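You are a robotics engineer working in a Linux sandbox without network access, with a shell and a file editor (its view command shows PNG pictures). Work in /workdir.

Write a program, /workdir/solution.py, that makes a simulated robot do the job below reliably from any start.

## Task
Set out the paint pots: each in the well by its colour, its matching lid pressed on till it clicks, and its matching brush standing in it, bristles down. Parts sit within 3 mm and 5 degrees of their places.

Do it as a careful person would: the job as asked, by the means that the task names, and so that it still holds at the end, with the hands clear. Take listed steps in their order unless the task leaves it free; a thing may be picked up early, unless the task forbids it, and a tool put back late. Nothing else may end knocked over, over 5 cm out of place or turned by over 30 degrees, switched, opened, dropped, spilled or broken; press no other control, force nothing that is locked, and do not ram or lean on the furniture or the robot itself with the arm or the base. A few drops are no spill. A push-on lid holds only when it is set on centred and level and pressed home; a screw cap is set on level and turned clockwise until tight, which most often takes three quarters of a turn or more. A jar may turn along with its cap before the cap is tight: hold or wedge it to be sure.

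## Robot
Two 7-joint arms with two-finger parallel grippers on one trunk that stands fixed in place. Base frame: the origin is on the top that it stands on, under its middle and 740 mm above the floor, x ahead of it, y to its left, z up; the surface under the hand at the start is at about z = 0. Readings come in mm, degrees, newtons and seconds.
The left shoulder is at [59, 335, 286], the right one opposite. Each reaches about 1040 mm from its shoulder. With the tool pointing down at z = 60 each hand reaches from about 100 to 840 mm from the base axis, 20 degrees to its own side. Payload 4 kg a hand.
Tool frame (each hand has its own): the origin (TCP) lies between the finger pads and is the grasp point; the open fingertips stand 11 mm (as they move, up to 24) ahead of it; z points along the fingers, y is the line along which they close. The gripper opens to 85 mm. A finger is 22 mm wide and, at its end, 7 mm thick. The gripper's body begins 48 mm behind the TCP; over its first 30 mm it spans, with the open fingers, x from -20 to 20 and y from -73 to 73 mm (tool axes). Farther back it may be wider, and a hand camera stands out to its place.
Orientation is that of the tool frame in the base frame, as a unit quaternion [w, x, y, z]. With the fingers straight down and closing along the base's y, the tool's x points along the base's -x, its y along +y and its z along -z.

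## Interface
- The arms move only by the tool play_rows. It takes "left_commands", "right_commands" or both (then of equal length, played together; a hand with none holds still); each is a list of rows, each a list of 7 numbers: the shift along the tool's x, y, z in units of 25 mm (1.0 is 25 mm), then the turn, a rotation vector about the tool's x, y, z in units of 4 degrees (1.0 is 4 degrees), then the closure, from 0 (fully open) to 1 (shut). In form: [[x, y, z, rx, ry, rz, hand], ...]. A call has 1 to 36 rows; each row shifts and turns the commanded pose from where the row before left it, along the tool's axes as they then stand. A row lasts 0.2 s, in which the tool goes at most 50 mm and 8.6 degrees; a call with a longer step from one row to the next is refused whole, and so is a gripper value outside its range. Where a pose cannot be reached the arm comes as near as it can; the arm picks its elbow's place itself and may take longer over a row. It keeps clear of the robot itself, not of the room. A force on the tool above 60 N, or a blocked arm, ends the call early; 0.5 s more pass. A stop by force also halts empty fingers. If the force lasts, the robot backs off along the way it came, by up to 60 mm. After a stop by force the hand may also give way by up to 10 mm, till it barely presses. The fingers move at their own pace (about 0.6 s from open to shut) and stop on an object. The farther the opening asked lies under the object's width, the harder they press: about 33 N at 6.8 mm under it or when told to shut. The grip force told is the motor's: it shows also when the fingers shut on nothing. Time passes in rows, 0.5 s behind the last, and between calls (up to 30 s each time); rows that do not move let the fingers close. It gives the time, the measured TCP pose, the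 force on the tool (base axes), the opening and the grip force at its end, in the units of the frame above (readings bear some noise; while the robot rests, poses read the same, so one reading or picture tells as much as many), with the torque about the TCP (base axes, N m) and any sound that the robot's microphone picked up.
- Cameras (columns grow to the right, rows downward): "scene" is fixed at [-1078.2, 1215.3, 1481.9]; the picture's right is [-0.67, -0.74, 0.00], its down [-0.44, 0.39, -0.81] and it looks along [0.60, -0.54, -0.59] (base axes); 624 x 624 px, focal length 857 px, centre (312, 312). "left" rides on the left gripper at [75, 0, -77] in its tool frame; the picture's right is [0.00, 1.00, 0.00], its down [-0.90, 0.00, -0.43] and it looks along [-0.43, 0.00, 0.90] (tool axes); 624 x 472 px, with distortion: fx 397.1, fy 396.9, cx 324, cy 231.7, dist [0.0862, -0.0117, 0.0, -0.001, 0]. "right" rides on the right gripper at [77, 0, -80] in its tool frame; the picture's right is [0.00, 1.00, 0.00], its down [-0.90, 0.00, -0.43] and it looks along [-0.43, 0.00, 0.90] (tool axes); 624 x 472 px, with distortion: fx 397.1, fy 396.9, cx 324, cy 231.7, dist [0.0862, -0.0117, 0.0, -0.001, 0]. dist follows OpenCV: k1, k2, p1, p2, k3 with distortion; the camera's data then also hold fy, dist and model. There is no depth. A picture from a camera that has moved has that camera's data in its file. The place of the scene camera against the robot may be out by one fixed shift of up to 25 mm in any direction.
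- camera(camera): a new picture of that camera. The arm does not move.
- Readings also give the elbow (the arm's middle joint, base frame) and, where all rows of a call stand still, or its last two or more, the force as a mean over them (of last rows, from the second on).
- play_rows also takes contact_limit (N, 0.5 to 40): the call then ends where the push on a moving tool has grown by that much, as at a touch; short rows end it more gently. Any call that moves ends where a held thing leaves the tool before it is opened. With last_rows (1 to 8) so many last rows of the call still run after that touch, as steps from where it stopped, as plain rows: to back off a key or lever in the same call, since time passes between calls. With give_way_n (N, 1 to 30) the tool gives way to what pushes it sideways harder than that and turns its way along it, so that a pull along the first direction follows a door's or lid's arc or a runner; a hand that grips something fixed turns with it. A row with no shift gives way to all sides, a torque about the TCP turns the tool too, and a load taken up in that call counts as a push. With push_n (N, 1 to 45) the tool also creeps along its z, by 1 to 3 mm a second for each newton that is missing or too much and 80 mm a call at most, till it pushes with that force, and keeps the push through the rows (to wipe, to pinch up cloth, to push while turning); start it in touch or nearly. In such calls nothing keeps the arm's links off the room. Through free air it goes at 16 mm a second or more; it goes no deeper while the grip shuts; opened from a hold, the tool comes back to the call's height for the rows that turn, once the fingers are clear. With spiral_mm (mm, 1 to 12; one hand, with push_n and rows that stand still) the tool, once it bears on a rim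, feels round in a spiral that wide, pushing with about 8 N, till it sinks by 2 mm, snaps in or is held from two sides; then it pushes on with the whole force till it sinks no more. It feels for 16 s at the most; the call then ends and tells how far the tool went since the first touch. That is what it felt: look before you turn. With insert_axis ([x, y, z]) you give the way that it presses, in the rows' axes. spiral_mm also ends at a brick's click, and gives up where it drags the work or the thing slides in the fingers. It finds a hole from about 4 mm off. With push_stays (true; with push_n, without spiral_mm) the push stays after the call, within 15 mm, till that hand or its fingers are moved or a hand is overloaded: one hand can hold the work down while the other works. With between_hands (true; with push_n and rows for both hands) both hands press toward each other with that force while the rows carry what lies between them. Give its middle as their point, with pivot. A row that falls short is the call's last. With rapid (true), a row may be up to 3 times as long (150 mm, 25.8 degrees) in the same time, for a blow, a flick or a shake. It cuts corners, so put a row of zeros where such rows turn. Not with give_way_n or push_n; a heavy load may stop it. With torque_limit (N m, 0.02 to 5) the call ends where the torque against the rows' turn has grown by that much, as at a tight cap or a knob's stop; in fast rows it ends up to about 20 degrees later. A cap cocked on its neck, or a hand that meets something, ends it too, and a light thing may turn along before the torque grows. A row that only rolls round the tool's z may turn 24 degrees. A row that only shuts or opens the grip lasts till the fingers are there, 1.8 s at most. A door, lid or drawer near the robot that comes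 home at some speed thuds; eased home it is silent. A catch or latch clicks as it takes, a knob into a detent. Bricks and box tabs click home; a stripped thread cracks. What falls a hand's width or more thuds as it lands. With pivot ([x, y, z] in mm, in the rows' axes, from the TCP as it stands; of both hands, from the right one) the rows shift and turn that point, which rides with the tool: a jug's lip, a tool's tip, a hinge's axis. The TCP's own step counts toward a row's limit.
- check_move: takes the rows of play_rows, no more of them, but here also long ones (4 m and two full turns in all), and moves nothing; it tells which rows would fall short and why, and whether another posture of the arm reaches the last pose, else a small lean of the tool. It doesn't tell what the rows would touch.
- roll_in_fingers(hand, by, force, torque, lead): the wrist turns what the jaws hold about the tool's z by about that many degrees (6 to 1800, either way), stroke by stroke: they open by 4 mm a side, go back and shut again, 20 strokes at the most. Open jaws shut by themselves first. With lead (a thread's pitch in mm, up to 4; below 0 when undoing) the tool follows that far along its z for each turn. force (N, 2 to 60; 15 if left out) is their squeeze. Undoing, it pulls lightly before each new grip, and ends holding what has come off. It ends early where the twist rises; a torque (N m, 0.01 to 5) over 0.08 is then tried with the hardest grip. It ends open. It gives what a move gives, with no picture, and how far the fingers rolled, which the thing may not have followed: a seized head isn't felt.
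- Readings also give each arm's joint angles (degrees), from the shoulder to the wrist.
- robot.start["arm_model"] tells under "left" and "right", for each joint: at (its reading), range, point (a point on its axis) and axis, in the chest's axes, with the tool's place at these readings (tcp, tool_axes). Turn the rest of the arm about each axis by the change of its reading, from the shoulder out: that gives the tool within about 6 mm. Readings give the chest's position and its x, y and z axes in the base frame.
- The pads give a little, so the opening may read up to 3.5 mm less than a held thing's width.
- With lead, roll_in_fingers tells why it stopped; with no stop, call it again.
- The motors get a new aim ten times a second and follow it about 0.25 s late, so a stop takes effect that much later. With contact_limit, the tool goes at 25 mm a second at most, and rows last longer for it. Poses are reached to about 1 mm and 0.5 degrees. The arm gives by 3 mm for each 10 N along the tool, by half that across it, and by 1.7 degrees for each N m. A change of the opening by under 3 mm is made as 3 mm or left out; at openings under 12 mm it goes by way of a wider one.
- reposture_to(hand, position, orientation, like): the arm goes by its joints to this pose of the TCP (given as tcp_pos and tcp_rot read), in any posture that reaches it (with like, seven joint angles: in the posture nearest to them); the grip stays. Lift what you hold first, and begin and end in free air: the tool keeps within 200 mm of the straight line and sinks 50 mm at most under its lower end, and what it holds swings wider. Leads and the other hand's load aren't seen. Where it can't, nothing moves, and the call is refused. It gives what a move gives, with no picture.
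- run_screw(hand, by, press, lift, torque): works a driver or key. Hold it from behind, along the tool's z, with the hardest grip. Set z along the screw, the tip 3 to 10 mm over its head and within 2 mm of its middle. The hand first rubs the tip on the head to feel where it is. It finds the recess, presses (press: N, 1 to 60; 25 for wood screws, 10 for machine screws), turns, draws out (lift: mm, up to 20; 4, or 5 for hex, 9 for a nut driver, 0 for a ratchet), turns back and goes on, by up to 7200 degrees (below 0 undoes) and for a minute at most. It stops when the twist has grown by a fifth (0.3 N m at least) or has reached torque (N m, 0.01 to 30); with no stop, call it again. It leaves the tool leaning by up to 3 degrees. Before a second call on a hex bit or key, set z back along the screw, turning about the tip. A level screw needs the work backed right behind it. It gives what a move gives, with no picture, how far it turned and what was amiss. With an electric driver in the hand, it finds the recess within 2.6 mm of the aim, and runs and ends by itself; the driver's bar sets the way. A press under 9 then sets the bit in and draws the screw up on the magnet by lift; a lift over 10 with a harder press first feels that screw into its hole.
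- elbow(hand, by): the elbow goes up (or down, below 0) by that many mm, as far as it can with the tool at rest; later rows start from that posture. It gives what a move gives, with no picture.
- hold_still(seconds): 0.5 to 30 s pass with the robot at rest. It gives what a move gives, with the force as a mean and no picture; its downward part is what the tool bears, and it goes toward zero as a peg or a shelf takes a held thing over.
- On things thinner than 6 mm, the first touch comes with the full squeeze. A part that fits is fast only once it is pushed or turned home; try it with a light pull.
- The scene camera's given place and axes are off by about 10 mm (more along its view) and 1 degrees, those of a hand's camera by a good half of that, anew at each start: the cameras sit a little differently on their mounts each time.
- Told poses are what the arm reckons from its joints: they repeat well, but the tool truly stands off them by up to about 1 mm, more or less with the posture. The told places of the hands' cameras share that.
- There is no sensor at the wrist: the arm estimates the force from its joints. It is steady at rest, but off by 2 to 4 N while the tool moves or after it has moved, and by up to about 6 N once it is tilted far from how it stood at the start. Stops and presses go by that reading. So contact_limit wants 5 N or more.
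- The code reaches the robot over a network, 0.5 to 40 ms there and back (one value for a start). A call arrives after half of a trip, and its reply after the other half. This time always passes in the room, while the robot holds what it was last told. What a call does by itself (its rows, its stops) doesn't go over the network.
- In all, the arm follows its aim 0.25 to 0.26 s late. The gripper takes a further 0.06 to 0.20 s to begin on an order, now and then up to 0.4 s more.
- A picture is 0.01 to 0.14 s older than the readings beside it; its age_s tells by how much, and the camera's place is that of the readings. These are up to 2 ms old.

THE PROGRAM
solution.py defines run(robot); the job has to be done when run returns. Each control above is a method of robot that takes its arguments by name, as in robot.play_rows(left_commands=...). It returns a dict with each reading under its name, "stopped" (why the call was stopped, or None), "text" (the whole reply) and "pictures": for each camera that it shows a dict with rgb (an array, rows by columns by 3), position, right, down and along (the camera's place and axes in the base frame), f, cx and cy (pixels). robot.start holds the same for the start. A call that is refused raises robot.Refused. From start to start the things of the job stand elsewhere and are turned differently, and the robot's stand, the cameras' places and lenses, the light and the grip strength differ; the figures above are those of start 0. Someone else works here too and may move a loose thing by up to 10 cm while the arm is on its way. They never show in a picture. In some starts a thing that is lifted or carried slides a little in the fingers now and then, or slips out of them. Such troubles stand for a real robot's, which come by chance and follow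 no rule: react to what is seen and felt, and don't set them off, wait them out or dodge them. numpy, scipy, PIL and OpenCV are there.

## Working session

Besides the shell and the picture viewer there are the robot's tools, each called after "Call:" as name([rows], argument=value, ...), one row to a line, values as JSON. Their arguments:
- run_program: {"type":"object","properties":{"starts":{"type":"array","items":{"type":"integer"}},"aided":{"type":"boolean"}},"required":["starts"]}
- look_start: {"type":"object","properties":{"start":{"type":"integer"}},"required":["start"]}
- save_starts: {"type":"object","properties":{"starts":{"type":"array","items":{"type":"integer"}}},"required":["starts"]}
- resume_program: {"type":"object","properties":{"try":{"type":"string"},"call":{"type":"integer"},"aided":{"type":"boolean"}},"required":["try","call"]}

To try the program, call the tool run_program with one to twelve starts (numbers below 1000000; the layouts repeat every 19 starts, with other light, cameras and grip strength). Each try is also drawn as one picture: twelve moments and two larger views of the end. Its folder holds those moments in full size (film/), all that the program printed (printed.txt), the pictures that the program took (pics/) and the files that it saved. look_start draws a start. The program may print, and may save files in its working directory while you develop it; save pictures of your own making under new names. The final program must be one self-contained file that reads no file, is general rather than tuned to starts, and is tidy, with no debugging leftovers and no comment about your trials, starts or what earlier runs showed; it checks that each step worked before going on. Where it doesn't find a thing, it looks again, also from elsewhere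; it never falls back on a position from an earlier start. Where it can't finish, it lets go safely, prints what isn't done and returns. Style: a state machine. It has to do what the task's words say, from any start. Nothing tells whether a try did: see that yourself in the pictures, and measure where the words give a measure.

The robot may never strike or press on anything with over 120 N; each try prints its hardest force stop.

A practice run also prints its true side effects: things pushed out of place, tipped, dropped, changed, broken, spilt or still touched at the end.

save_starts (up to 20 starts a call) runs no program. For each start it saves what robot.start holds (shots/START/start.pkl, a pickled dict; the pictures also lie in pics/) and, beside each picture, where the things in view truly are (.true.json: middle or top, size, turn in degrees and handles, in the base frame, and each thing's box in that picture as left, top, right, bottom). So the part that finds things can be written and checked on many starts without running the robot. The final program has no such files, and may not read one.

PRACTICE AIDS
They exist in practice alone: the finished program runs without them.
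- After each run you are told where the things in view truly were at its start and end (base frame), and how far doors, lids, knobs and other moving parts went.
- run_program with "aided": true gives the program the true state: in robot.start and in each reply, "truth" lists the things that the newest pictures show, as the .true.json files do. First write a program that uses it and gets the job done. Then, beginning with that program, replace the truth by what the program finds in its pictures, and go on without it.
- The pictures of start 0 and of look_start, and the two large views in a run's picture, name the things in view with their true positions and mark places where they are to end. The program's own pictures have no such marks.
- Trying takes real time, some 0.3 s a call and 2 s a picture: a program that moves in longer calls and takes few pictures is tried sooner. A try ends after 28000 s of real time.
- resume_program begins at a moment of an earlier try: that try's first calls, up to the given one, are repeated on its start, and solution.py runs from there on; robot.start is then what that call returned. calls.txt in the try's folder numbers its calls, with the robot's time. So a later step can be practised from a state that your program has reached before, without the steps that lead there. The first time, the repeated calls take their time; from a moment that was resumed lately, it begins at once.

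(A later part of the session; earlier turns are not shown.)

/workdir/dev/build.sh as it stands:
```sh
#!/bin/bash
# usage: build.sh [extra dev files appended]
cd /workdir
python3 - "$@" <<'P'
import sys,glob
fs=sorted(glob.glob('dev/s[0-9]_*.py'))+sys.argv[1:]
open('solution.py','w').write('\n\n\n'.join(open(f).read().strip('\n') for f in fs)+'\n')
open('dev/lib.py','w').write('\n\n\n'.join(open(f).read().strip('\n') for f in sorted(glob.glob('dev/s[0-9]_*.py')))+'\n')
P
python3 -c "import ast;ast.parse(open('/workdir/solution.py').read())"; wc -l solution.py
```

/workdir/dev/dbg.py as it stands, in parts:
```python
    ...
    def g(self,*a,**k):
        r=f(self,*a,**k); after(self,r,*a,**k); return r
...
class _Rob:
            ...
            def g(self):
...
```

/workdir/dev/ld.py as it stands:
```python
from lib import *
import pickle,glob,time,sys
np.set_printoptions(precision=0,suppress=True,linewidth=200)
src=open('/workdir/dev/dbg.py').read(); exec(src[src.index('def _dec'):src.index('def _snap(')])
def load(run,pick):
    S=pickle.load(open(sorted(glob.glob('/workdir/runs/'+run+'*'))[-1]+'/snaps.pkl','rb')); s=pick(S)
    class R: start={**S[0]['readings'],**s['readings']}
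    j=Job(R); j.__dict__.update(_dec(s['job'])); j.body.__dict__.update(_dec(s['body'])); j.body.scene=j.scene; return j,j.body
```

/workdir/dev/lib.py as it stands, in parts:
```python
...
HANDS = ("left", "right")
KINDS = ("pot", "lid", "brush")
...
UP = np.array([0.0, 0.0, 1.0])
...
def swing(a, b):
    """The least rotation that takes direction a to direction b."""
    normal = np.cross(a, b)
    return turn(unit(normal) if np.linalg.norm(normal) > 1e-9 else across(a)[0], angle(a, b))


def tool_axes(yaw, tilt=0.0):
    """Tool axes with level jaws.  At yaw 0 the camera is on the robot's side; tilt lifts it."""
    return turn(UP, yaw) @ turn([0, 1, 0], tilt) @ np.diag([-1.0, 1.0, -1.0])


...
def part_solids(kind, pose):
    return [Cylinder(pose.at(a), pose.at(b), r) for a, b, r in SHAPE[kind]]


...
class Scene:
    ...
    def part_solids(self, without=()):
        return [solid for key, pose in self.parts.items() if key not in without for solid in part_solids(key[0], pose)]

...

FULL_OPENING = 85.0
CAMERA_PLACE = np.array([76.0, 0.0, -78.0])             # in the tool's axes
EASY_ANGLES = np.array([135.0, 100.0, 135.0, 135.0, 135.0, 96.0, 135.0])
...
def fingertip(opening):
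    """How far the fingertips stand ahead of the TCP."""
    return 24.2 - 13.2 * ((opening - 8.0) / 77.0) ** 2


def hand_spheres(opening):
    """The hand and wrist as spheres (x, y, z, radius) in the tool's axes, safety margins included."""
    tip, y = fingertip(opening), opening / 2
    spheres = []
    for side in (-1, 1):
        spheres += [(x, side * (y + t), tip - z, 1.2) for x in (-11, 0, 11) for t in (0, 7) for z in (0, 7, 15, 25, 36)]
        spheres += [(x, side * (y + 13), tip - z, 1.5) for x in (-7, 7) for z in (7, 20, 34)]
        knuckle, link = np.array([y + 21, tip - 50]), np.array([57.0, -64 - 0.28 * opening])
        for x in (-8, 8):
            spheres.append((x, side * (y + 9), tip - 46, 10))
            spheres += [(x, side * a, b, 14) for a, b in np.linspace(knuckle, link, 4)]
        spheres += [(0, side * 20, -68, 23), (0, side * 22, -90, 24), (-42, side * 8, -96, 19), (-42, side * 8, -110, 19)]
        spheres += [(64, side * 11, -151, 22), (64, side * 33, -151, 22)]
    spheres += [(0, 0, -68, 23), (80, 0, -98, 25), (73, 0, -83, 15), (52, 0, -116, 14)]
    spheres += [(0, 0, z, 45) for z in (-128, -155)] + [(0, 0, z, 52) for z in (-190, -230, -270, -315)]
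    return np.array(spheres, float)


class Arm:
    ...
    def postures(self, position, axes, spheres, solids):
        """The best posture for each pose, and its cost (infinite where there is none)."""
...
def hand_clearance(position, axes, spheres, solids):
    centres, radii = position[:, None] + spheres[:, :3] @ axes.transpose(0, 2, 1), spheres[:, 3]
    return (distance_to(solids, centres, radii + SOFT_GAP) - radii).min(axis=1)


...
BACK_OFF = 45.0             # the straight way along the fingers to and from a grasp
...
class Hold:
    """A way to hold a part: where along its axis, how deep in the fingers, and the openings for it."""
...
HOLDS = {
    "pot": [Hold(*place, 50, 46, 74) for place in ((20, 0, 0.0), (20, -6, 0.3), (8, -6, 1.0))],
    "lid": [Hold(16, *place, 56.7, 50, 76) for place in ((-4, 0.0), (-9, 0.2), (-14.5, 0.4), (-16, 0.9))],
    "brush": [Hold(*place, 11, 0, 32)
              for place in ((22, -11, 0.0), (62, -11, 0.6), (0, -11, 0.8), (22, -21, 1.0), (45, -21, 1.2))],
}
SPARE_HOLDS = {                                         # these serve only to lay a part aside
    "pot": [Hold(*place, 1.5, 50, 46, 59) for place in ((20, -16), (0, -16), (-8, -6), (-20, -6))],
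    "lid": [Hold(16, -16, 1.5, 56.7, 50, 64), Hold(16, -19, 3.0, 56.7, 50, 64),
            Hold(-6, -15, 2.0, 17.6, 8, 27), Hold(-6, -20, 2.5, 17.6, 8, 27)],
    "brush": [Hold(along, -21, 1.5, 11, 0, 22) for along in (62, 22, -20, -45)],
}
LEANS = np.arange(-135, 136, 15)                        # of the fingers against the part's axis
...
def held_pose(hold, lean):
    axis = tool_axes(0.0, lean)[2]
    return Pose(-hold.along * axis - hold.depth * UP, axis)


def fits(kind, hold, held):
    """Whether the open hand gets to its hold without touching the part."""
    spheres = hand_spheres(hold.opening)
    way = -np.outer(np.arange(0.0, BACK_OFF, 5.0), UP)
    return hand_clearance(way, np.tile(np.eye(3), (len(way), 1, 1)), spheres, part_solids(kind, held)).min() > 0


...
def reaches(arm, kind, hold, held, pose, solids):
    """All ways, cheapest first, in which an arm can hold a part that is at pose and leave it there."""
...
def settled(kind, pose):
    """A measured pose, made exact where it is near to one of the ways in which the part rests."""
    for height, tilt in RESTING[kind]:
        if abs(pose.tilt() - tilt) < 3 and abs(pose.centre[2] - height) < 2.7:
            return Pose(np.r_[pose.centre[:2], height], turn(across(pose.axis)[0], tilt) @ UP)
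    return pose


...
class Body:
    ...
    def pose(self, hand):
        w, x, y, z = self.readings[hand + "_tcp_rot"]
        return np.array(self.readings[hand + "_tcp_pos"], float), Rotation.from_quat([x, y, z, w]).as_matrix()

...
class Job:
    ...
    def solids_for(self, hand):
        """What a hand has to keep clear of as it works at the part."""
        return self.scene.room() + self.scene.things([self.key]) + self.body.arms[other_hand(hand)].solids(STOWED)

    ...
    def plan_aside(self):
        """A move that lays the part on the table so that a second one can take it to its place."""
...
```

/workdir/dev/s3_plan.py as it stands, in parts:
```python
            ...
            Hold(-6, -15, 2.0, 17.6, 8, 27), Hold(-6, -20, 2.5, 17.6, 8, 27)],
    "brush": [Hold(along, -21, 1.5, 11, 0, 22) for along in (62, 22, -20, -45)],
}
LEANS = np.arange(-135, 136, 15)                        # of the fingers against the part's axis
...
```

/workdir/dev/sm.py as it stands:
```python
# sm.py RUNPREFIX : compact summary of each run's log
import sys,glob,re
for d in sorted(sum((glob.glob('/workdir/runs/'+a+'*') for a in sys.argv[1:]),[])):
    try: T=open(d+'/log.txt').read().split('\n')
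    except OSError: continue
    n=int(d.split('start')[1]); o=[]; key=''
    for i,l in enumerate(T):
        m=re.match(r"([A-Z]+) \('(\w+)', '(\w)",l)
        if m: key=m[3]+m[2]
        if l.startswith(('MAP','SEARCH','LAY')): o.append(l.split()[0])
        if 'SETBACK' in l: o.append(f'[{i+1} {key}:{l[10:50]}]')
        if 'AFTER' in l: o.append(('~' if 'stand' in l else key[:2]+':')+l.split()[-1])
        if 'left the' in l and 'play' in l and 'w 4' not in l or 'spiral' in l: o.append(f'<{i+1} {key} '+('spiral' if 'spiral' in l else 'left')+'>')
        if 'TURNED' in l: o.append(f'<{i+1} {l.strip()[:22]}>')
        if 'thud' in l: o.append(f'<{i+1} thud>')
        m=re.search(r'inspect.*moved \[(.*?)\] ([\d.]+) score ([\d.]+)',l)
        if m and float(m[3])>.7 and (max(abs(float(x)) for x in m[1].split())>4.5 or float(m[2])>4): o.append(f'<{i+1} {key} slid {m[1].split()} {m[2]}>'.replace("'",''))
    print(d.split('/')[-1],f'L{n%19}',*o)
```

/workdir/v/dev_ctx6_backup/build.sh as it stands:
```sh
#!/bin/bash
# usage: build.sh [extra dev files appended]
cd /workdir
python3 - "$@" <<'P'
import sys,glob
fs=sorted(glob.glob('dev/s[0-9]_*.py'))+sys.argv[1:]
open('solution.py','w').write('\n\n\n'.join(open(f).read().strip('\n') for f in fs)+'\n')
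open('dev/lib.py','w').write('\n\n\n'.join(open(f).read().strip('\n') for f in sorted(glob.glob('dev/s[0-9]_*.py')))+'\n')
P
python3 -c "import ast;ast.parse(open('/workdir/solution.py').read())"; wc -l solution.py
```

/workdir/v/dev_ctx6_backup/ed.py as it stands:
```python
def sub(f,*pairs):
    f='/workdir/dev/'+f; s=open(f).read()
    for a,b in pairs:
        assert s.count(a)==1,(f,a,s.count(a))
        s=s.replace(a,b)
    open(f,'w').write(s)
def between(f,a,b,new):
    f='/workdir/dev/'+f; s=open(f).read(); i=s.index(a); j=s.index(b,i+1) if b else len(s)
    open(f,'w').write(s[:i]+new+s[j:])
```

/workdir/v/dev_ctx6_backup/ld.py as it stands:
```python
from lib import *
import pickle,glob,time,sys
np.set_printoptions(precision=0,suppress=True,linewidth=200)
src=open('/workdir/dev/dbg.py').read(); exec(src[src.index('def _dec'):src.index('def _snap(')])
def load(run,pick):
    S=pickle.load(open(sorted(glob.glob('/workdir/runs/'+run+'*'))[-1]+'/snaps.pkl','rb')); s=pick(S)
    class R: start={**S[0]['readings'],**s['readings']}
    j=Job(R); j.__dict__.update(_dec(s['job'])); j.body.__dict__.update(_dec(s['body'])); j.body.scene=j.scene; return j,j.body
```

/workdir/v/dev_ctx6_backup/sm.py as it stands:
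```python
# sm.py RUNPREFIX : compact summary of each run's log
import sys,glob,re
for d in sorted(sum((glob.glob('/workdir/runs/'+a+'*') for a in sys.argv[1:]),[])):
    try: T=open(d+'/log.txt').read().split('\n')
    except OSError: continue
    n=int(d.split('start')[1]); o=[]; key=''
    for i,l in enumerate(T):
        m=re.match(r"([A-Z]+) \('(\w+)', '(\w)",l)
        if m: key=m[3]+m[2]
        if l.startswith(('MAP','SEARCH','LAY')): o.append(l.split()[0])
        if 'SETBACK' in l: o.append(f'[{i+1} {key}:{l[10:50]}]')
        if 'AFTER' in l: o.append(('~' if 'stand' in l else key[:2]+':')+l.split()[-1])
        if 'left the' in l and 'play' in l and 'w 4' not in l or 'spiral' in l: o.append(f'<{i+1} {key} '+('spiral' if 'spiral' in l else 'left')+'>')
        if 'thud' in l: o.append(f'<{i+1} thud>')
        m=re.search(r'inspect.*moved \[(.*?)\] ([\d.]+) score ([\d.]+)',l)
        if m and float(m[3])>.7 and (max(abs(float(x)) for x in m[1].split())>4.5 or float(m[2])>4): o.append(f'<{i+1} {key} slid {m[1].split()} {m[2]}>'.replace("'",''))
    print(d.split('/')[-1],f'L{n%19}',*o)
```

Call:
run_program(starts=[311,312,313,314,315,316], aided=true)

```text
start 311: the program ran to its end; ended at 1395 s after 870 calls; force stops 0; side effects: none; picture: runs/025_start311/film.png
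truly, at the start (base frame, mm): red paint pot middle [337.0, 322.0, 30.0], turned -26.0 degrees; red chubby brush middle [294.0, -372.0, 24.0], turned -92.0 degrees; yellow paint pot middle [418.0, 476.0, 30.0], turned -34.0 degrees; yellow chubby brush middle [300.0, -222.0, 24.0], turned -92.0 degrees; green paint pot middle [153.0, 365.0, 30.0], turned 5.0 degrees; green chubby brush middle [296.0, -322.0, 24.0], turned -92.0 degrees; blue paint pot middle [161.0, 210.0, 30.0], turned 9.0 degrees; blue chubby brush middle [298.0, -274.0, 24.0], turned -92.0 degrees; red funnel lid middle [401.0, 134.0, 29.0], turned -83.0 degrees; yellow funnel lid middle [413.0, -94.0, 20.0], turned 147.0 degrees; green funnel lid middle [391.0, 213.0, 29.0], turned -83.0 degrees; blue funnel lid middle [476.0, 3.0, 20.0], turned 133.0 degrees; leaflet middle [637.0, 28.0, 133.0], turned -92.0 degrees; lid block middle [405.0, 94.0, 19.0], turned -83.0 degrees; brush rest middle [297.0, -298.0, 13.0], turned -92.0 degrees
truly, at the end (base frame, mm): red paint pot middle [310.0, 140.0, 38.0], turned -17.0 degrees; red chubby brush middle [311.0, 140.0, 98.0], turned 174.0 degrees; yellow paint pot middle [310.0, 60.0, 38.0], turned -124.0 degrees; yellow chubby brush middle [311.0, 60.0, 98.0], turned 134.0 degrees; green paint pot middle [310.0, -20.0, 38.0], turned -13.0 degrees; green chubby brush middle [311.0, -20.0, 98.0], turned 124.0 degrees; blue paint pot middle [310.0, -100.0, 38.0], turned 9.0 degrees; blue chubby brush middle [311.0, -101.0, 98.0], turned 94.0 degrees; red funnel lid middle [310.0, 140.0, 50.0], turned -88.0 degrees; yellow funnel lid middle [310.0, 60.0, 50.0], turned 176.0 degrees; green funnel lid middle [310.0, -20.0, 50.0], turned -83.0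 degrees; blue funnel lid middle [310.0, -100.0, 50.0], turned 165.0 degrees
something on the table has moved
carry green pot: sabotage
carry red lid: sabotage
carry red brush: sabotage
All four paint pots are set out.

start 312: the program ran to its end; ended at 1347 s after 790 calls; force stops 0; side effects: none; picture: runs/025_start312/film.png
truly, at the start (base frame, mm): red paint pot middle [399.0, 241.0, 30.0], turned 92.0 degrees; red chubby brush middle [225.0, -406.0, 24.0], turned -117.0 degrees; yellow paint pot middle [358.0, 414.0, 30.0], turned -137.0 degrees; yellow chubby brush middle [293.0, -272.0, 24.0], turned -117.0 degrees; green paint pot middle [196.0, 380.0, 30.0], turned -61.0 degrees; green chubby brush middle [248.0, -361.0, 24.0], turned -117.0 degrees; blue paint pot middle [172.0, 201.0, 30.0], turned 102.0 degrees; blue chubby brush middle [270.0, -318.0, 24.0], turned -117.0 degrees; red funnel lid middle [410.0, 64.0, 29.0], turned -94.0 degrees; yellow funnel lid middle [451.0, -244.0, 23.0], turned 32.0 degrees; green funnel lid middle [416.0, 144.0, 29.0], turned -94.0 degrees; blue funnel lid middle [457.0, -93.0, 20.0], turned -139.0 degrees; lid block middle [408.0, 24.0, 19.0], turned -94.0 degrees; leaflet middle [631.0, -74.0, 133.0], turned -90.0 degrees; brush rest middle [259.0, -340.0, 13.0], turned -117.0 degrees
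truly, at the end (base frame, mm): red paint pot middle [310.0, 140.0, 38.0], turned 63.0 degrees; red chubby brush middle [310.0, 142.0, 98.0], turned -29.0 degrees; yellow paint pot middle [310.0, 60.0, 38.0], turned 115.0 degrees; yellow chubby brush middle [310.0, 61.0, 98.0], turned 137.0 degrees; green paint pot middle [310.0, -20.0, 38.0], turned -41.0 degrees; green chubby brush middle [311.0, -19.0, 98.0], turned 68.0 degrees; blue paint pot middle [310.0, -100.0, 38.0], turned 21.0 degrees; blue chubby brush middle [310.0, -100.0, 98.0], turned 96.0 degrees; red funnel lid middle [310.0, 140.0, 50.0], turned -83.0 degrees; yellow funnel lid middle [310.0, 60.0, 50.0], turned 115.0 degrees; green funnel lid middle [310.0, -20.0, 50.0], turned -94.0 degrees; blue funnel lid middle [310.0, -100.0, 50.0], turned -144.0 degrees
carry blue pot: sabotage
carry green lid: sabotage
carry green brush: sabotage
All four paint pots are set out.

start 313: the program ran to its end; ended at 1606 s after 996 calls; force stops 0; side effects: none; picture: runs/025_start313/film.png
truly, at the start (base frame, mm): red paint pot middle [464.0, 256.0, 30.0], turned -83.0 degrees; red chubby brush middle [223.0, -398.0, 24.0], turned -120.0 degrees; yellow paint pot middle [406.0, 381.0, 30.0], turned -132.0 degrees; yellow chubby brush middle [298.0, -268.0, 24.0], turned -120.0 degrees; green paint pot middle [361.0, 297.0, 30.0], turned -86.0 degrees; green chubby brush middle [248.0, -355.0, 24.0], turned -120.0 degrees; blue paint pot middle [136.0, 150.0, 30.0], turned -50.0 degrees; blue chubby brush middle [272.0, -313.0, 24.0], turned -120.0 degrees; red funnel lid middle [415.0, 46.0, 29.0], turned -88.0 degrees; yellow funnel lid middle [472.0, -182.0, 23.0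], turned 167.0 degrees; green funnel lid middle [479.0, 138.0, 20.0], turned 79.0 degrees; blue funnel lid middle [479.0, -72.0, 20.0], turned -106.0 degrees; leaflet middle [672.0, 32.0, 133.0], turned -92.0 degrees; lid block middle [416.0, 6.0, 19.0], turned -88.0 degrees; brush rest middle [260.0, -334.0, 13.0], turned -120.0 degrees
truly, at the end (base frame, mm): red paint pot middle [310.0, 140.0, 38.0], turned -114.0 degrees; red chubby brush middle [310.0, 138.0, 98.0], turned -26.0 degrees; yellow paint pot middle [310.0, 60.0, 38.0], turned 168.0 degrees; yellow chubby brush middle [310.0, 61.0, 98.0], turned 132.0 degrees; green paint pot middle [310.0, -20.0, 38.0], turned -27.0 degrees; green chubby brush middle [309.0, -20.0, 98.0], turned 119.0 degrees; blue paint pot middle [310.0, -100.0, 38.0], turned -61.0 degrees; blue chubby brush middle [309.0, -100.0, 98.0], turned 67.0 degrees; red funnel lid middle [310.0, 140.0, 50.0], turned -58.0 degrees; yellow funnel lid middle [310.0, 60.0, 50.0], turned -173.0 degrees; green funnel lid middle [310.0, -20.0, 50.0], turned 65.0 degrees; blue funnel lid middle [310.0, -100.0, 50.0], turned -117.0 degrees
carry yellow pot: sabotage
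carry red lid: sabotage
carry blue brush: sabotage
All four paint pots are set out.

start 314: the program ran to its end; ended at 1638 s after 971 calls; force stops 0; side effects: none; picture: runs/025_start314/film.png
truly, at the start (base frame, mm): red paint pot middle [300.0, 283.0, 30.0], turned -163.0 degrees; red chubby brush middle [244.0, -368.0, 24.0], turned -75.0 degrees; yellow paint pot middle [368.0, 378.0, 30.0], turned 54.0 degrees; yellow chubby brush middle [204.0, -224.0, 24.0], turned -75.0 degrees; green paint pot middle [87.0, 443.0, 30.0], turned 58.0 degrees; green chubby brush middle [231.0, -320.0, 24.0], turned -75.0 degrees; blue paint pot middle [80.0, 197.0, 30.0], turned 82.0 degrees; blue chubby brush middle [218.0, -274.0, 24.0], turned -75.0 degrees; red funnel lid middle [362.0, 100.0, 29.0], turned -95.0 degrees; yellow funnel lid middle [412.0, -69.0, 20.0], turned -154.0 degrees; green funnel lid middle [400.0, 273.0, 23.0], turned 28.0 degrees; blue funnel lid middle [355.0, 20.0, 29.0], turned -95.0 degrees; leaflet middle [587.0, 179.0, 133.0], turned -93.0 degrees; lid block middle [358.0, 60.0, 19.0], turned -95.0 degrees; brush rest middle [224.0, -297.0, 13.0], turned -75.0 degrees
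truly, at the end (base frame, mm): red paint pot middle [260.0, 190.0, 38.0], turned 168.0 degrees; red chubby brush middle [260.0, 190.0, 98.0], turned -48.0 degrees; yellow paint pot middle [260.0, 110.0, 38.0], turned 64.0 degrees; yellow chubby brush middle [260.0, 111.0, 98.0], turned 141.0 degrees; green paint pot middle [260.0, 30.0, 38.0], turned 57.0 degrees; green chubby brush middle [260.0, 30.0, 98.0], turned -155.0 degrees; blue paint pot middle [260.0, -50.0, 38.0], turned 42.0 degrees; blue chubby brush middle [258.0, -51.0, 98.0], turned 71.0 degrees; red funnel lid middle [260.0, 190.0, 50.0], turned -95.0 degrees; yellow funnel lid middle [260.0, 110.0, 50.0], turned -12.0 degrees; green funnel lid middle [260.0, 30.0, 50.0], turned 69.0 degrees; blue funnel lid middle [260.0, -50.0, 50.0], turned -116.0 degrees
carry red pot: sabotage
carry yellow lid: sabotage
carry red brush: sabotage
something on the table has moved
All four paint pots are set out.

start 315: the program ran to its end; ended at 1673 s after 1006 calls; force stops 0; side effects: none; picture: runs/025_start315/film.png
truly, at the start (base frame, mm): red paint pot middle [389.0, 86.0, 30.0], turned -88.0 degrees; red chubby brush middle [253.0, -572.0, 24.0], turned -72.0 degrees; yellow paint pot middle [511.0, 90.0, 30.0], turned 50.0 degrees; yellow chubby brush middle [206.0, -430.0, 24.0], turned -72.0 degrees; green paint pot middle [167.0, 157.0, 30.0], turned -115.0 degrees; green chubby brush middle [237.0, -525.0, 24.0], turned -72.0 degrees; blue paint pot middle [135.0, -45.0, 30.0], turned 104.0 degrees; blue chubby brush middle [222.0, -479.0, 24.0], turned -72.0 degrees; red funnel lid middle [396.0, -167.0, 29.0], turned -88.0 degrees; yellow funnel lid middle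 [505.0, -339.0, 23.0], turned 0.0 degrees; green funnel lid middle [494.0, -58.0, 23.0], turned 175.0 degrees; blue funnel lid middle [398.0, -247.0, 29.0], turned -88.0 degrees; leaflet middle [660.0, -249.0, 133.0], turned -87.0 degrees; lid block middle [397.0, -207.0, 19.0], turned -88.0 degrees; brush rest middle [230.0, -502.0, 13.0], turned -72.0 degrees
truly, at the end (base frame, mm): red paint pot middle [310.0, -60.0, 38.0], turned -128.0 degrees; red chubby brush middle [312.0, -61.0, 98.0], turned -132.0 degrees; yellow paint pot middle [310.0, -140.0, 38.0], turned -10.0 degrees; yellow chubby brush middle [311.0, -140.0, 98.0], turned -111.0 degrees; green paint pot middle [310.0, -220.0, 38.0], turned -115.0 degrees; green chubby brush middle [311.0, -219.0, 98.0], turned -120.0 degrees; blue paint pot middle [310.0, -300.0, 38.0], turned -180.0 degrees; blue chubby brush middle [242.0, -370.0, 6.0], turned -96.0 degrees; red funnel lid middle [310.0, -60.0, 50.0], turned -69.0 degrees; yellow funnel lid middle [310.0, -140.0, 50.0], turned 33.0 degrees; green funnel lid middle [310.0, -220.0, 50.0], turned 136.0 degrees; blue funnel lid middle [310.0, -300.0, 50.0], turned -99.0 degrees
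something on the table has moved
carry blue pot: sabotage
carry blue lid: sabotage
carry blue brush: sabotage
find blue brush: no grasp takes it to its place
find blue brush: no grasp takes it to its place
find blue brush: no grasp takes it to its place
find blue brush: no grasp takes it to its place
find blue brush: no grasp takes it to its place
Not done: blue brush

start 316: the program ran to its end; ended at 1306 s after 823 calls; force stops 0; side effects: none; picture: runs/025_start316/film.png
truly, at the start (base frame, mm): red paint pot middle [366.0, 261.0, 30.0], turned 160.0 degrees; red chubby brush middle [403.0, -349.0, 24.0], turned -70.0 degrees; yellow paint pot middle [282.0, 272.0, 30.0], turned 128.0 degrees; yellow chubby brush middle [352.0, -208.0, 24.0], turned -70.0 degrees; green paint pot middle [254.0, 445.0, 30.0], turned 17.0 degrees; green chubby brush middle [386.0, -302.0, 24.0], turned -70.0 degrees; blue paint pot middle [161.0, 257.0, 30.0], turned 93.0 degrees; blue chubby brush middle [370.0, -257.0, 24.0], turned -70.0 degrees; red funnel lid middle [463.0, 84.0, 20.0], turned -43.0 degrees; yellow funnel lid middle [402.0, -100.0, 29.0], turned -88.0 degrees; green funnel lid middle [394.0, 140.0, 29.0], turned -88.0 degrees; blue funnel lid middle [399.0, -20.0, 29.0], turned -88.0 degrees; leaflet middle [637.0, 8.0, 133.0], turned -95.0 degrees; brush rest middle [378.0, -280.0, 13.0], turned -70.0 degrees; lid block middle [398.0, 20.0, 19.0], turned -88.0 degrees
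truly, at the end (base frame, mm): red paint pot middle [310.0, 140.0, 38.0], turned 159.0 degrees; red chubby brush middle [310.0, 141.0, 98.0], turned -34.0 degrees; yellow paint pot middle [310.0, 60.0, 38.0], turned 78.0 degrees; yellow chubby brush middle [311.0, 58.0, 98.0], turned 134.0 degrees; green paint pot middle [310.0, -20.0, 38.0], turned -14.0 degrees; green chubby brush middle [312.0, -20.0, 98.0], turned 124.0 degrees; blue paint pot middle [310.0, -100.0, 38.0], turned 52.0 degrees; blue chubby brush middle [309.0, -99.0, 98.0], turned 149.0 degrees; red funnel lid middle [310.0, 140.0, 50.0], turned -15.0 degrees; yellow funnel lid middle [310.0, 60.0, 50.0], turned -88.0 degrees; green funnel lid middle [310.0, -20.0, 50.0], turned -128.0 degrees; blue funnel lid middle [310.0, -100.0, 50.0], turned -118.0 degrees
carry blue pot: sabotage
carry blue lid: sabotage
carry blue brush: sabotage
All four paint pots are set out.
```

```bash
cd /workdir/dev; python3 sm.py 025
```

```text
025_start311 L7 MAP MAP gp:gpot@0.8:[322,67,98]t1 [151 gpot:sabotage] MAP SEARCH <267 thud> rl:rlid@0.0:[401,132,29]t0 [270 rlid:sabotage] MAP <492 thud> rb:rbrush@0.0:[293,-372,24]t90 [495 rbrush:sabotage] MAP rb:1,0t0 yb:1,0t1 gb:-2,0t2 ~4,0t3 ~-2,3t2 ~1,0t0 bb:1,-1t1
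025_start312 L8 MAP <67 rpot spiral> bp:bpot@0.2:[202,147,30]t0 [164 bpot:sabotage] MAP <291 ylid slid [2.9, -1.9, 1.7] 10.1> gl:glid@0.4:[380,67,61]t0 [339 glid:sabotage] MAP SEARCH rb:0,2t0 yb:0,1t0 <581 thud> gb:gbrush@0.6:[266,-213,6]t90 [584 gbrush:sabotage] MAP gb:1,1t0 bb:4,1t3 ~0,0t0
025_start313 L9 MAP <88 thud> yp:ypot@0.0:[406,379,30]t0 [91 ypot:sabotage] MAP rl:rlid@0.0:[420,38,50]t38 [236 rlid:sabotage] MAP SEARCH rb:0,5t3 ~0,-2t1 ~-1,1t2 ~-2,5t5 ~-2,5t4 ~-2,5t5 ~-2,5t5 ~0,-2t1 yb:4,-2t3 ~0,1t0 gb:4,-3t5 ~-1,0t0 <841 thud> bb:bbrush@0.5:[282,-213,6]t90 [844 bbrush:sabotage] MAP LAY bb:211,-249t90 bb:-1,0t1
025_start314 L10 MAP <59 thud> rp:rpot@0.0:[280,339,25]t90 [62 rpot:sabotage] MAP yl:ylid@0.4:[318,-27,48]t102 [291 ylid:sabotage] MAP SEARCH <361 ylid slid [4.5, -2.5, -4.8] 0.2> <364 ylid slid [-6.6, 4.9, 5.] 0.2> <374 ylid spiral> rb:rbrush@0.1:[294,-272,24]t75 [516 rbrush:sabotage] MAP MAP rb:0,0t0 yb:-4,-2t4 ~-5,-1t4 ~0,1t1 gb:-4,2t4 ~-1,-3t2 ~0,0t0 bb:4,5t6 ~-2,-1t0
025_start315 L11 MAP MAP bp:bpot@1.0:[319,-298,49]t28 [180 bpot:sabotage] MAP SEARCH <389 thud> bl:blid@0.0:[398,-248,29]t0 [392 blid:sabotage] MAP rb:2,-1t0 yb:-1,1t2 ~1,0t0 gb:1,1t0 <641 thud> bb:bbrush@0.5:[242,-370,6]t90 [644 bbrush:sabotage] MAP [671 bbrush:no grasp takes it to its place] MAP [697 bbrush:no grasp takes it to its place] MAP [723 bbrush:no grasp takes it to its place] MAP [749 bbrush:no grasp takes it to its place] MAP [776 bbrush:no grasp takes it to its place] MAP
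025_start316 L12 MAP bp:bpot@0.4:[120,68,25]t90 [161 bpot:sabotage] MAP bl:blid@0.3:[378,-43,61]t0 [380 blid:sabotage] MAP SEARCH rb:2,-4t4 ~-3,1t2 ~0,1t0 yb:1,-2t0 gb:2,0t0 bb:bbrush@0.1:[374,-209,29]t95 [665 bbrush:sabotage] MAP bb:4,-1t3 ~-1,1t0
```

```bash
cd /workdir/dev; cat > t38.py <<'E'
import os; os.environ['OMP_NUM_THREADS']='1'
from ld import *
j,b=load('025_start315',lambda S:[s for s in S if s['state']=='find'][-1]); sc=j.scene; key=j.key; pose=settled('brush',sc.parts[key]); print(pose,pose.axis*57.3,sc.tray,sc.rest)
for along in (72,62,45,22,0,-20,-45,-60):
  for depth,op in ((-21,22),(-21,17)):
    hold=Hold(along,depth,0,11,0,op); o=[]
    for lean in LEANS:
        held=held_pose(hold,lean)
        if not fits('brush',hold,held): continue
        for h in HANDS:
            r=reaches(b.arms[h],'brush',hold,held,pose,j.solids_for(h))
            if r: o.append(f'{h[0]}{lean}:{r[0].cost:.1f}')
    print(along,op,o)
E
python3 t38.py
```

```text
Pose(centre=array([ 241., -369.,    6.]), axis=array([-1.,  0.,  0.])) [-57.   6.   0.] [ 310. -180.   -0.] [ 226. -500.   17.]
72 22 []
72 17 []
62 22 []
62 17 []
45 22 []
45 17 []
22 22 []
22 17 []
0 22 []
0 17 []
-20 22 []
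-20 17 []
-45 22 []
-45 17 []
-60 22 []
-60 17 []
```

```bash
cd /workdir/dev; cat >> t38.py <<'E'
print('--')
for along in (62,45,22,0,-45):
  hold=Hold(along,-21,0,11,0,22)
  for lean in (-120,-105,-90,-75,-60,60,75,90,105,120):
    held=held_pose(hold,lean)
    level = tool_axes(np.arange(0.0, 360.0, 10.0), np.degrees(np.arctan2(held.axis[0], -held.axis[2])))
    axes = swing(UP, pose.axis) @ level @ swing(held.axis, level[0, 2]); axes = axes[axes[:, 2, 2] < -0.7]
    position = pose.centre - axes @ held.centre
    o=''
    for h in HANDS:
        S=j.solids_for(h); sp=hand_spheres(22); G=np.array([hand_clearance(position,axes,sp,[s]) for s in S]); g=G.min(axis=0); k=g.argmax()
        a,c=b.arms[h].postures(position,axes,sp[sp[:,2]<-60],S); a0,c0=b.arms[h].postures(position,axes,sp[sp[:,2]<-60],[])
        o+=f' {h[0]}: gap {g[k]:.1f} by {G[:,k].argmin()}{type(S[G[:,k].argmin()]).__name__[0]} post {c[k]:.1f}/{c0[k]:.1f}'
    print(along,lean,o)
E
python3 t38.py | sed -n '/--/,$p' | awk 'NR<42'
```

```text
--
62 -120  l: gap -4.8 by 0B post inf/inf r: gap -4.8 by 0B post 0.1/0.1
62 -105  l: gap -2.4 by 0B post inf/inf r: gap -2.4 by 0B post inf/inf
62 -90  l: gap 0.3 by 0B post 5.1/2.1 r: gap 0.3 by 0B post inf/inf
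62 -75  l: gap -8.0 by 0B post inf/inf r: gap -2.4 by 0B post inf/inf
62 -60  l: gap -12.3 by 0B post inf/inf r: gap -4.8 by 0B post inf/inf
62 60  l: gap -21.4 by 29C post inf/inf r: gap -4.8 by 0B post inf/inf
62 75  l: gap -10.3 by 0B post inf/inf r: gap -2.4 by 0B post inf/inf
62 90  l: gap -5.5 by 0B post inf/inf r: gap 0.3 by 0B post inf/inf
62 105  l: gap -2.4 by 0B post inf/inf r: gap -2.4 by 0B post inf/inf
62 120  l: gap -4.8 by 0B post inf/inf r: gap -4.8 by 0B post 1.0/1.0
45 -120  l: gap -4.8 by 0B post inf/inf r: gap -4.8 by 0B post 0.0/0.0
45 -105  l: gap -2.4 by 0B post inf/inf r: gap -2.4 by 0B post inf/inf
45 -90  l: gap 0.3 by 0B post 4.3/3.7 r: gap 0.3 by 0B post inf/inf
45 -75  l: gap -8.0 by 0B post inf/inf r: gap -2.4 by 0B post inf/inf
45 -60  l: gap -10.2 by 0B post inf/inf r: gap -4.8 by 0B post inf/inf
45 60  l: gap -20.7 by 29C post inf/inf r: gap -4.8 by 0B post inf/inf
45 75  l: gap -10.3 by 0B post inf/inf r: gap -2.4 by 0B post inf/inf
45 90  l: gap -2.7 by 0B post inf/inf r: gap 0.3 by 0B post inf/inf
45 105  l: gap -2.4 by 0B post inf/inf r: gap -2.4 by 0B post inf/inf
45 120  l: gap -4.8 by 0B post inf/inf r: gap -4.8 by 0B post 1.0/1.0
22 -120  l: gap -4.8 by 0B post inf/inf r: gap -4.8 by 0B post 1.2/0.0
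22 -105  l: gap -2.4 by 0B post inf/inf r: gap -2.4 by 0B post 3.3/3.3
22 -90  l: gap 0.3 by 0B post inf/inf r: gap 0.3 by 0B post inf/inf
22 -75  l: gap -5.4 by 0B post inf/inf r: gap -2.4 by 0B post inf/inf
22 -60  l: gap -10.2 by 0B post inf/inf r: gap -4.8 by 0B post inf/inf
22 60  l: gap -12.4 by 29C post inf/inf r: gap -4.8 by 0B post inf/inf
22 75  l: gap -8.0 by 0B post inf/inf r: gap -2.4 by 0B post inf/inf
22 90  l: gap 0.3 by 0B post inf/inf r: gap 0.3 by 0B post inf/inf
22 105  l: gap -2.4 by 0B post inf/inf r: gap -2.4 by 0B post 3.5/3.5
22 120  l: gap -4.8 by 0B post inf/inf r: gap -4.8 by 0B post 2.3/1.1
0 -120  l: gap -6.7 by 24C post inf/inf r: gap -6.7 by 24C post inf/0.0
0 -105  l: gap -2.9 by 12B post inf/inf r: gap -2.9 by 12B post 1.0/1.0
0 -90  l: gap -1.6 by 12B post inf/inf r: gap -1.6 by 12B post inf/inf
0 -75  l: gap -6.0 by 0B post inf/0.0 r: gap -3.1 by 0B post inf/inf
0 -60  l: gap -10.2 by 0B post inf/inf r: gap -4.8 by 0B post inf/inf
0 60  l: gap -12.3 by 0B post inf/inf r: gap -4.8 by 0B post inf/inf
0 75  l: gap -6.0 by 0B post inf/0.0 r: gap -3.1 by 0B post inf/inf
0 90  l: gap -1.6 by 12B post inf/inf r: gap -1.6 by 12B post inf/inf
0 105  l: gap -2.9 by 12B post inf/inf r: gap -2.9 by 12B post 1.6/1.6
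0 120  l: gap -6.7 by 24C post inf/inf r: gap -6.7 by 24C post inf/1.3
```

```bash
cd /workdir/dev; python3 - <<'E'
from ed import *
sub('s3_plan.py',('''    "brush": [Hold(along, -21, 1.5, 11, 0, 22) for along in (62, 22, -20, -45)],
''','''    "brush": [Hold(along, depth, cost, 11, 0, 22)
              for along in (62, 42, 22, -20, -45) for depth, cost in ((-21, 1.5), (-24, 4.0), (-27, 7.0))],
'''))
E
./build.sh; cat > t39.py <<'E'
import os; os.environ['OMP_NUM_THREADS']='1'
from ld import *
j,b=load('025_start315',lambda S:[s for s in S if s['state']=='find'][-1]); sc=j.scene; key=j.key; sc.parts[key]=settled('brush',sc.parts[key]); t=time.time()
p=j.plan_aside(); print(p and (p.hand,p.hold,p.held.axis*57.3,p.target,p.cost),time.time()-t)
E
python3 t39.py; python3 snap.py 025_start315 | tr '|' '\n' | grep bbrush | head -4
```

```text
1956 solution.py
('left', Hold(along=42, depth=-24, cost=4.0, width=11, squeeze=0, opening=22), array([-57.,   0.,  -0.]), Pose(centre=array([380., 200.,  18.]), axis=array([-0., -1.,  0.])), np.float64(12.691604235701144)) 16.33750581741333
 682 find bbrush 
 698 recover bbrush 
 743 find bbrush 
 749 recover bbrush 
```

```bash
cd /workdir/dev; python3 - <<'E'
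from ed import *
sub('s3_plan.py',('''    """Whether the open hand gets to its hold without touching the part."""
    spheres = hand_spheres(hold.opening)
    way = -np.outer(np.arange(0.0, BACK_OFF, 5.0), UP)
    return hand_clearance(way, np.tile(np.eye(3), (len(way), 1, 1)), spheres, part_solids(kind, held)).min() > 0
''','''    """Whether the open hand gets to its hold without touching the part, and the pads reach past its axis."""
    way = -np.outer(np.arange(0.0, BACK_OFF, 5.0), UP)
    gaps = hand_clearance(way, np.tile(np.eye(3), (len(way), 1, 1)), hand_spheres(hold.opening), part_solids(kind, held))
    overlap = PAD_HALF * abs(held.axis[2]) + (fingertip(hold.width) + hold.depth) * abs(held.axis[0])
    return gaps.min() > 0 and overlap > 2.5
'''))
sub('s2_arm.py',('FULL_OPENING = 85.0\n','FULL_OPENING, PAD_HALF = 85.0, 11.0\n'),
('''        spheres += [(x, side * (y + t), tip - z, 1.2) for x in (-11, 0, 11) for t in (0, 7) for z in (0, 7, 15, 25, 36)]
''','''        spheres += [(x * PAD_HALF, side * (y + t), tip - z, 1.2) for x, t, z in product((-1, 0, 1), (0, 7), (0, 7, 15, 25, 36))]
'''))
sub('s2_arm.py',('''        spheres += [(x * PAD_HALF, side * (y + t), tip - z, 1.2) for x, t, z in product((-1, 0, 1), (0, 7), (0, 7, 15, 25, 36))]
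''','''        spheres += [(x, side * (y + t), tip - z, 1.2)
                    for x in (-PAD_HALF, 0, PAD_HALF) for t in (0, 7) for z in (0, 7, 15, 25, 36)]
'''))
E
./build.sh; python3 t39.py; python3 - <<'E'
from lib import *
for kind in KINDS:
    for h in HOLDS[kind]+SPARE_HOLDS[kind]:
        r=[int(l) for l in LEANS if l>=0 and PAD_HALF*abs(held_pose(h,l).axis[2])+(fingertip(h.width)+h.depth)*abs(held_pose(h,l).axis[0])<=2.5]
        if r: print(kind,h.along,h.depth,r)
E
python3 snap.py 025_start315 698 recover; ./build.sh dev/dbg.py dev/res.py
```

```text
1958 solution.py
('right', Hold(along=22, depth=-24, cost=4.0, width=11, squeeze=0, opening=22), array([-55.,   0.,  15.]), Pose(centre=array([ 460., -460.,   18.]), axis=array([-1., -1.,  0.])), np.float64(16.20292248200342)) 14.945246934890747
lid 16 -19 [90]
brush 62 -24 [90]
brush 62 -27 [75, 90, 105]
brush 42 -24 [90]
brush 42 -27 [75, 90, 105]
brush 22 -24 [90]
brush 22 -27 [75, 90, 105]
brush -20 -24 [90]
brush -20 -27 [75, 90, 105]
brush -45 -24 [90]
brush -45 -27 [75, 90, 105]
/workdir/runs/025_start315 698 recover ('brush', 'blue') 1116.8
['697 1115.3 s hold_still', '698 1116.8 s play_rows', '699 1121.3 s reposture_to']
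2078 solution.py
```

Call:
resume_program(try="025_start315", call=698, aided=true)

```text
start 315: the program ran to its end; ended at 1339 s after 131 calls; force stops 0; side effects: none; picture: runs/026_start315/film.png
truly, at the start (base frame, mm): red paint pot middle [389.0, 86.0, 30.0], turned -88.0 degrees; red chubby brush middle [253.0, -572.0, 24.0], turned -72.0 degrees; yellow paint pot middle [511.0, 90.0, 30.0], turned 50.0 degrees; yellow chubby brush middle [206.0, -430.0, 24.0], turned -72.0 degrees; green paint pot middle [167.0, 157.0, 30.0], turned -115.0 degrees; green chubby brush middle [237.0, -525.0, 24.0], turned -72.0 degrees; blue paint pot middle [135.0, -45.0, 30.0], turned 104.0 degrees; blue chubby brush middle [222.0, -479.0, 24.0], turned -72.0 degrees; red funnel lid middle [396.0, -167.0, 29.0], turned -88.0 degrees; yellow funnel lid middle [505.0, -339.0, 23.0], turned 0.0 degrees; green funnel lid middle [494.0, -58.0, 23.0], turned 175.0 degrees; blue funnel lid middle [398.0, -247.0, 29.0], turned -88.0 degrees; leaflet middle [660.0, -249.0, 133.0], turned -87.0 degrees; lid block middle [397.0, -207.0, 19.0], turned -88.0 degrees; brush rest middle [230.0, -502.0, 13.0], turned -72.0 degrees
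truly, at the end (base frame, mm): red paint pot middle [310.0, -60.0, 38.0], turned -128.0 degrees; red chubby brush middle [312.0, -61.0, 98.0], turned -132.0 degrees; yellow paint pot middle [310.0, -140.0, 38.0], turned -10.0 degrees; yellow chubby brush middle [311.0, -140.0, 98.0], turned -111.0 degrees; green paint pot middle [310.0, -220.0, 38.0], turned -115.0 degrees; green chubby brush middle [311.0, -219.0, 98.0], turned -120.0 degrees; blue paint pot middle [310.0, -300.0, 38.0], turned -179.0 degrees; blue chubby brush middle [312.0, -302.0, 98.0], turned -178.0 degrees; red funnel lid middle [310.0, -60.0, 50.0], turned -69.0 degrees; yellow funnel lid middle [310.0, -140.0, 50.0], turned 33.0 degrees; green funnel lid middle [310.0, -220.0, 50.0], turned 136.0 degrees; blue funnel lid middle [310.0, -300.0, 50.0], turned -99.0 degrees
All four paint pots are set out.
```

```bash
cd /workdir/dev; python3 sm.py 026; grep -v -e register -e locate -e repo ../runs/026_start315/log.txt | cut -c1-190 | head -40
```

```text
026_start315 L11 MAP LAY bb:150,-162t90 bb:2,-2t0
RESUME recover ('brush', 'blue') 1116.8 1116.8
RECOVER ('brush', 'blue') cpu 1
MAP ('brush', 'blue') cpu 1
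  #700 t1123 play r  [ 131.9 -167.7  381. ] F [-2.   1.  -0.8] w 84.7 0.0 
[ -60.  792. -780.  420.] [ 396.1 -207.1    1.1] [ 225.4 -499.5   17.4] [ 562.9 -254.1    2.7] {'bbrush': ([240.0, -369.0, 5.0], 90)}
CHOOSE  cpu 6
FIND ('brush', 'blue') cpu 6
   plan right 22 -24 lean -105.0 cost 16.3 to [ 460. -460.   18.]
PICK ('brush', 'blue') cpu 22
  #751 t1218 play r  [ 236.2 -373.8  120. ] F [-1.6  0.9  1.5] w 22.4 0.2 
   pick ('brush', 'blue') pics [746, 749, 753] at [ 240.2 -370.1    5. ] ax [-57.    6.1  -0.2] moved [-0.3  0.1 -0.5] 0.2 score 0.93 ERR [-1.8 -0.1 -1. ] tilt 90
  #754 t1220 play r  [ 235.2 -373.6   72. ] F [-1.4  0.   0.7] w 22.4 0.1 
  #755 t1223 play r {'contact_limit': 6} [ 224.6 -369.4   28.9] F [-1.3 -0.4  0. ] w 22.4 0.1 
  #756 t1224 play r  [ 224.3 -369.4   28.8] F [-1.1 -0.1 -0.2] w 10.8 31.5 
  #757 t1226 play r  [ 223.8 -369.1  122.4] F [-1.9  1.5  0.1] w 10.8 31.9 
LAY ('brush', 'blue') cpu 22
   inspect ('brush', 'blue') pics [760] at [ 461.7 -458.4   98.6] ax [-50.  -27.9   1. ] moved [1.  1.5 0.6] 1.3 score 0.75 ERR [ 0.7  1.6 -0.4] tilt 90
  #761 t1231 play r {'contact_limit': 6} [ 442.5 -465.8   79.7] F [-1.2 -0.7  0.7] w 10.8 31.9 
  #762 t1234 play r {'contact_limit': 6} [ 442.  -465.9   27.8] F [-0.6  0.5  2.1] w 10.8 31.7 stopped in row 13 (right hand): the force on the tool changed by as much as was asked; the comm
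  #763 t1235 play r {'contact_limit': 6} [ 442.1 -465.8   27.7] F [-1.1  0.5  2.7] w 10.8 31.5 stopped in row 2 (right hand): the force on the tool changed by as much as was asked; the comma
  #764 t1236 play r  [ 442.2 -465.9   28.4] F [-0.5 -0.5  3.7] w 21.6 0.0 
  #765 t1238 play r  [ 447.4 -454.5   70.5] F [-0.2 -0.1 -0.1] w 21.6 0.1 
  #766 t1240 play r  [ 447.3 -454.2  121.2] F [-2.3  0.5  0.1] w 21.6 0.0 
   AFTER release 150,-162t90
CHOOSE  cpu 22
FIND ('brush', 'blue') cpu 22
  #769 t1244 play r  [ 489.1 -450.4  179.5] F [-1.2  1.  -0.1] w 85.1 0.0 
   plan right 45 -21 lean -90.0 cost 4.9 to [ 309.6 -299.9   98. ]
PICK ('brush', 'blue') cpu 23
  #776 t1259 play r  [ 419.6 -484.   116.3] F [ 0.2 -0.5 -0.3] w 32.8 0.1 
   pick ('brush', 'blue') pics [771, 774, 778] at [ 458.5 -461.3    5. ] ax [-49.6 -28.7  -0.4] moved [ 0.  -0.2 -0.5] 0.4 score 0.95 ERR [-1.5  0.7 -1. ] tilt 90
  #779 t1262 play r  [ 420.2 -484.3   71. ] F [-1.1  0.2  0.8] w 32.8 0.1 
  #780 t1264 play r {'contact_limit': 6} [ 419.4 -484.2   26.3] F [ 0.7 -0.3  1.2] w 32.8 0.0 
  #781 t1266 play r  [ 419.4 -484.2   26.2] F [ 0.6 -0.3  1.3] w 10.8 31.5 
  #782 t1267 play r  [ 420.3 -484.2  118.8] F [-0.8  1.2 -0.5] w 10.8 32.3 
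CARRY ('brush', 'blue') cpu 24
   inspect ('brush', 'blue') pics [791, 793] at [ 309.1 -299.5  172.9] ax [ 0.4 -0.2 57.3] moved [-0.8  0.5 -0.7] 0.4 score 0.89 ERR [-0.9  1.5  0.9] tilt 0
INSERT ('brush', 'blue') cpu 24
  #794 t1284 play r {'contact_limit': 6} [ 303.3 -319.8  210.8] F [ 0.3 -2.4 -1.9] w 10.8 32.0 
   inspect ('brush', 'blue') pics [796, 798] at [ 309.4 -300.1  165. ] ax [ 0.1  0.2 57.3] moved [-0.4 -0.1  0.2] 0.2 score 0.87 ERR [-1.6  0.9  1. ] tilt 0
```

```bash
cd /workdir/dev; grep -v -e locate -e repo -e '^  #' ../runs/026_start315/log.txt | cut -c1-190 | tail -16; cat > t40.py <<'E'
import pickle,glob,sys,re,numpy as np
np.set_printoptions(precision=2,suppress=True,linewidth=200)
E=[];rows=[]
for d in sorted(sum((glob.glob('/workdir/runs/'+a+'*') for a in sys.argv[1:]),[])):
    D=pickle.load(open(d+'/dbg.pkl','rb')); sh={s['n']:s for s in D['shots']}; tray=D['scene']['tray']; wells=D['scene']['wells']
    tt=np.round(tray[:2]/10)*10; e=[]
    for who,key,pose,r,pics in D['mlog']:
        if who=='seated' and key[0]=='brush' and r[1]>.8:
            ns=sorted(n for n,_ in pics); t=sh[ns[-1]]['truth'].get(key[1]+' chubby brush')
            if not t or ns[-1]-ns[0]>16 or np.linalg.norm(pics[0][1][:2]-r[0]['centre'][:2])>170: continue
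            a=np.radians(tray[2]); home=tray[:2]+wells[key[1]]*np.array([-np.sin(a),np.cos(a)])
            m=r[0]['centre'][:2]-home; tr=np.array(t['centre'][:2])-(tt+[0,wells[key[1]]])
            E.append((len(pics),*(m-tr),np.hypot(*m),np.hypot(*tr))); 
            if len(pics)>1: e.append(m-tr)
    print(d.split('/')[-1],tray-np.r_[tt,0],len(e),np.mean(e,axis=0) if e else '',np.std(e,axis=0) if e else '')
E=np.array(E)
for k in (1,2,3): s=E[E[:,0]==k]; print(k,len(s),s[:,1:3].mean(0),s[:,1:3].std(0),np.percentile(np.hypot(s[:,1],s[:,2]),[50,90,99]))
E
python3 t40.py 019 020 021 025
```

```text
   AFTER release 2,-2t0
STAND ('brush', 'blue') cpu 24
   register 811 [ 0.9 -0.3  0.3]
   seated ('brush', 'blue') pics [811] at [ 311.  -301.4   97.9] ax [-0.1  0.4 57.3] moved [ 1.4 -1.5 -0.1] 0.4 score 0.91 ERR [-1.   0.6 -0.1] tilt 0
   register 815 [ 0.6  0.  -0.1]
   seated ('brush', 'blue') pics [811, 815] at [ 310.8 -301.    97.9] ax [ 0.   0.1 57.3] moved [ 1.2 -1.2 -0.1] 0.1 score 0.92 ERR [-1.2  1.  -0.1] tilt 0
CHOOSE  cpu 25
REVIEW ('brush', 'blue') cpu 25
   register 819 [-1.3  0.5  0. ]
   register 822 [ 2.2 -0.9  0.1]
   register 825 [ 0.3 -0.2  0.2]
   register 828 [ 1.   0.4 -0.1]
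   seated ('brush', 'red') pics [819, 822, 825] at [313.  -61.1  97.6] ax [ 0.3 -0.  57.3] moved [ 2.5 -1.3 -0.4] 0.3 score 0.95 ERR [ 1.  -0.1 -0.4] tilt 0
   seated ('brush', 'yellow') pics [828, 822, 819, 825] at [ 310.9 -140.    97.7] ax [ 0.3  0.  57.3] moved [ 0.7 -0.1 -0.3] 0.3 score 0.96 ERR [-0.1  0.  -0.3] tilt 0
   seated ('brush', 'green') pics [822, 828, 819, 825] at [ 310.4 -218.2   97.7] ax [ 0.1  0.1 57.3] moved [ 0.5  1.7 -0.3] 0.1 score 0.94 ERR [-0.6  0.8 -0.3] tilt 0
   seated ('brush', 'blue') pics [825, 828] at [ 310.6 -301.2   97.9] ax [-0.1  0.3 57.3] moved [ 1.  -1.3 -0.1] 0.3 score 0.96 ERR [-1.4  0.8 -0.1] tilt 0
019_start230 [-0.08 -0.28 -0.12] 6 [-0.18  0.36] [0.14 0.28]
019_start231 [-0.54  0.41 -0.14] 4 [-0.12 -0.06] [0.07 0.25]
019_start234 [ 0.4  -0.37 -0.16] 15 [-0.06 -0.16] [0.37 0.31]
019_start236 [-0.44  0.33  0.23] 6 [-0.15  0.26] [0.25 0.41]
019_start237 [-0.55 -0.8  -0.33] 23 [-0.14  0.15] [0.31 0.38]
019_start239 [-0.22  0.98 -0.27] 6 [0.11 0.14] [0.19 0.23]
020_start240 [-0.16 -0.45  0.02] 13 [-0.04  0.04] [0.32 0.32]
020_start242 [0.16 0.66 0.02] 14 [-0.21  0.18] [0.33 0.3 ]
020_start243 [-0.29  0.09 -0.31] 10 [-0.41  0.29] [0.29 0.37]
020_start244 [ 0.36  0.36 -0.11] 12 [-0.02  0.17] [0.32 0.38]
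020_start245 [-0.06 -0.48  0.58] 22 [-0.39  0.35] [0.42 0.38]
020_start246 [-0.47  0.62 -0.  ] 19 [-0.07  0.02] [0.33 0.34]
020_start255 [ 0.61 -0.45  0.16] 17 [-0.2   0.18] [0.4  0.33]
021_start301 [ 0.16 -0.44 -0.25] 11 [-0.17  0.03] [0.15 0.31]
021_start302 [ 0.32 -0.13 -0.39] 9 [-0.23  0.09] [0.31 0.29]
021_start303 [0.85 0.33 0.12] 17 [0.03 0.19] [0.21 0.41]
021_start304 [-0.66  0.28 -0.14] 10 [-0.11  0.06] [0.21 0.28]
021_start305 [-0.58  0.51 -0.25] 4 [-0.47 -0.18] [0.42 0.17]
021_start306 [-0.35  0.61 -0.07] 9 [-0.18  0.07] [0.23 0.31]
025_start311 [ 1.43 -0.25  0.18] 11 [-0.45  0.12] [0.23 0.3 ]
025_start312 [ 0.02  0.17 -0.19] 5 [-0.44 -0.01] [0.21 0.31]
025_start313 [-0.29 -0.37  0.24] 23 [-0.07  0.13] [0.26 0.3 ]
025_start314 [-0.07  0.18  0.1 ] 13 [-0.12  0.07] [0.25 0.28]
025_start315 [ 0.04  0.11 -0.21] 4 [-0.09 -0.01] [0.12 0.21]
025_start316 [-0.2  -0.55 -0.38] 10 [-0.12  0.22] [0.29 0.33]
1 202 [-0.38  0.04] [0.97 0.87] [1.13 1.87 3.23]
2 138 [-0.16  0.12] [0.33 0.34] [0.43 0.77 1.08]
3 108 [-0.18  0.14] [0.32 0.35] [0.43 0.75 1.13]
```

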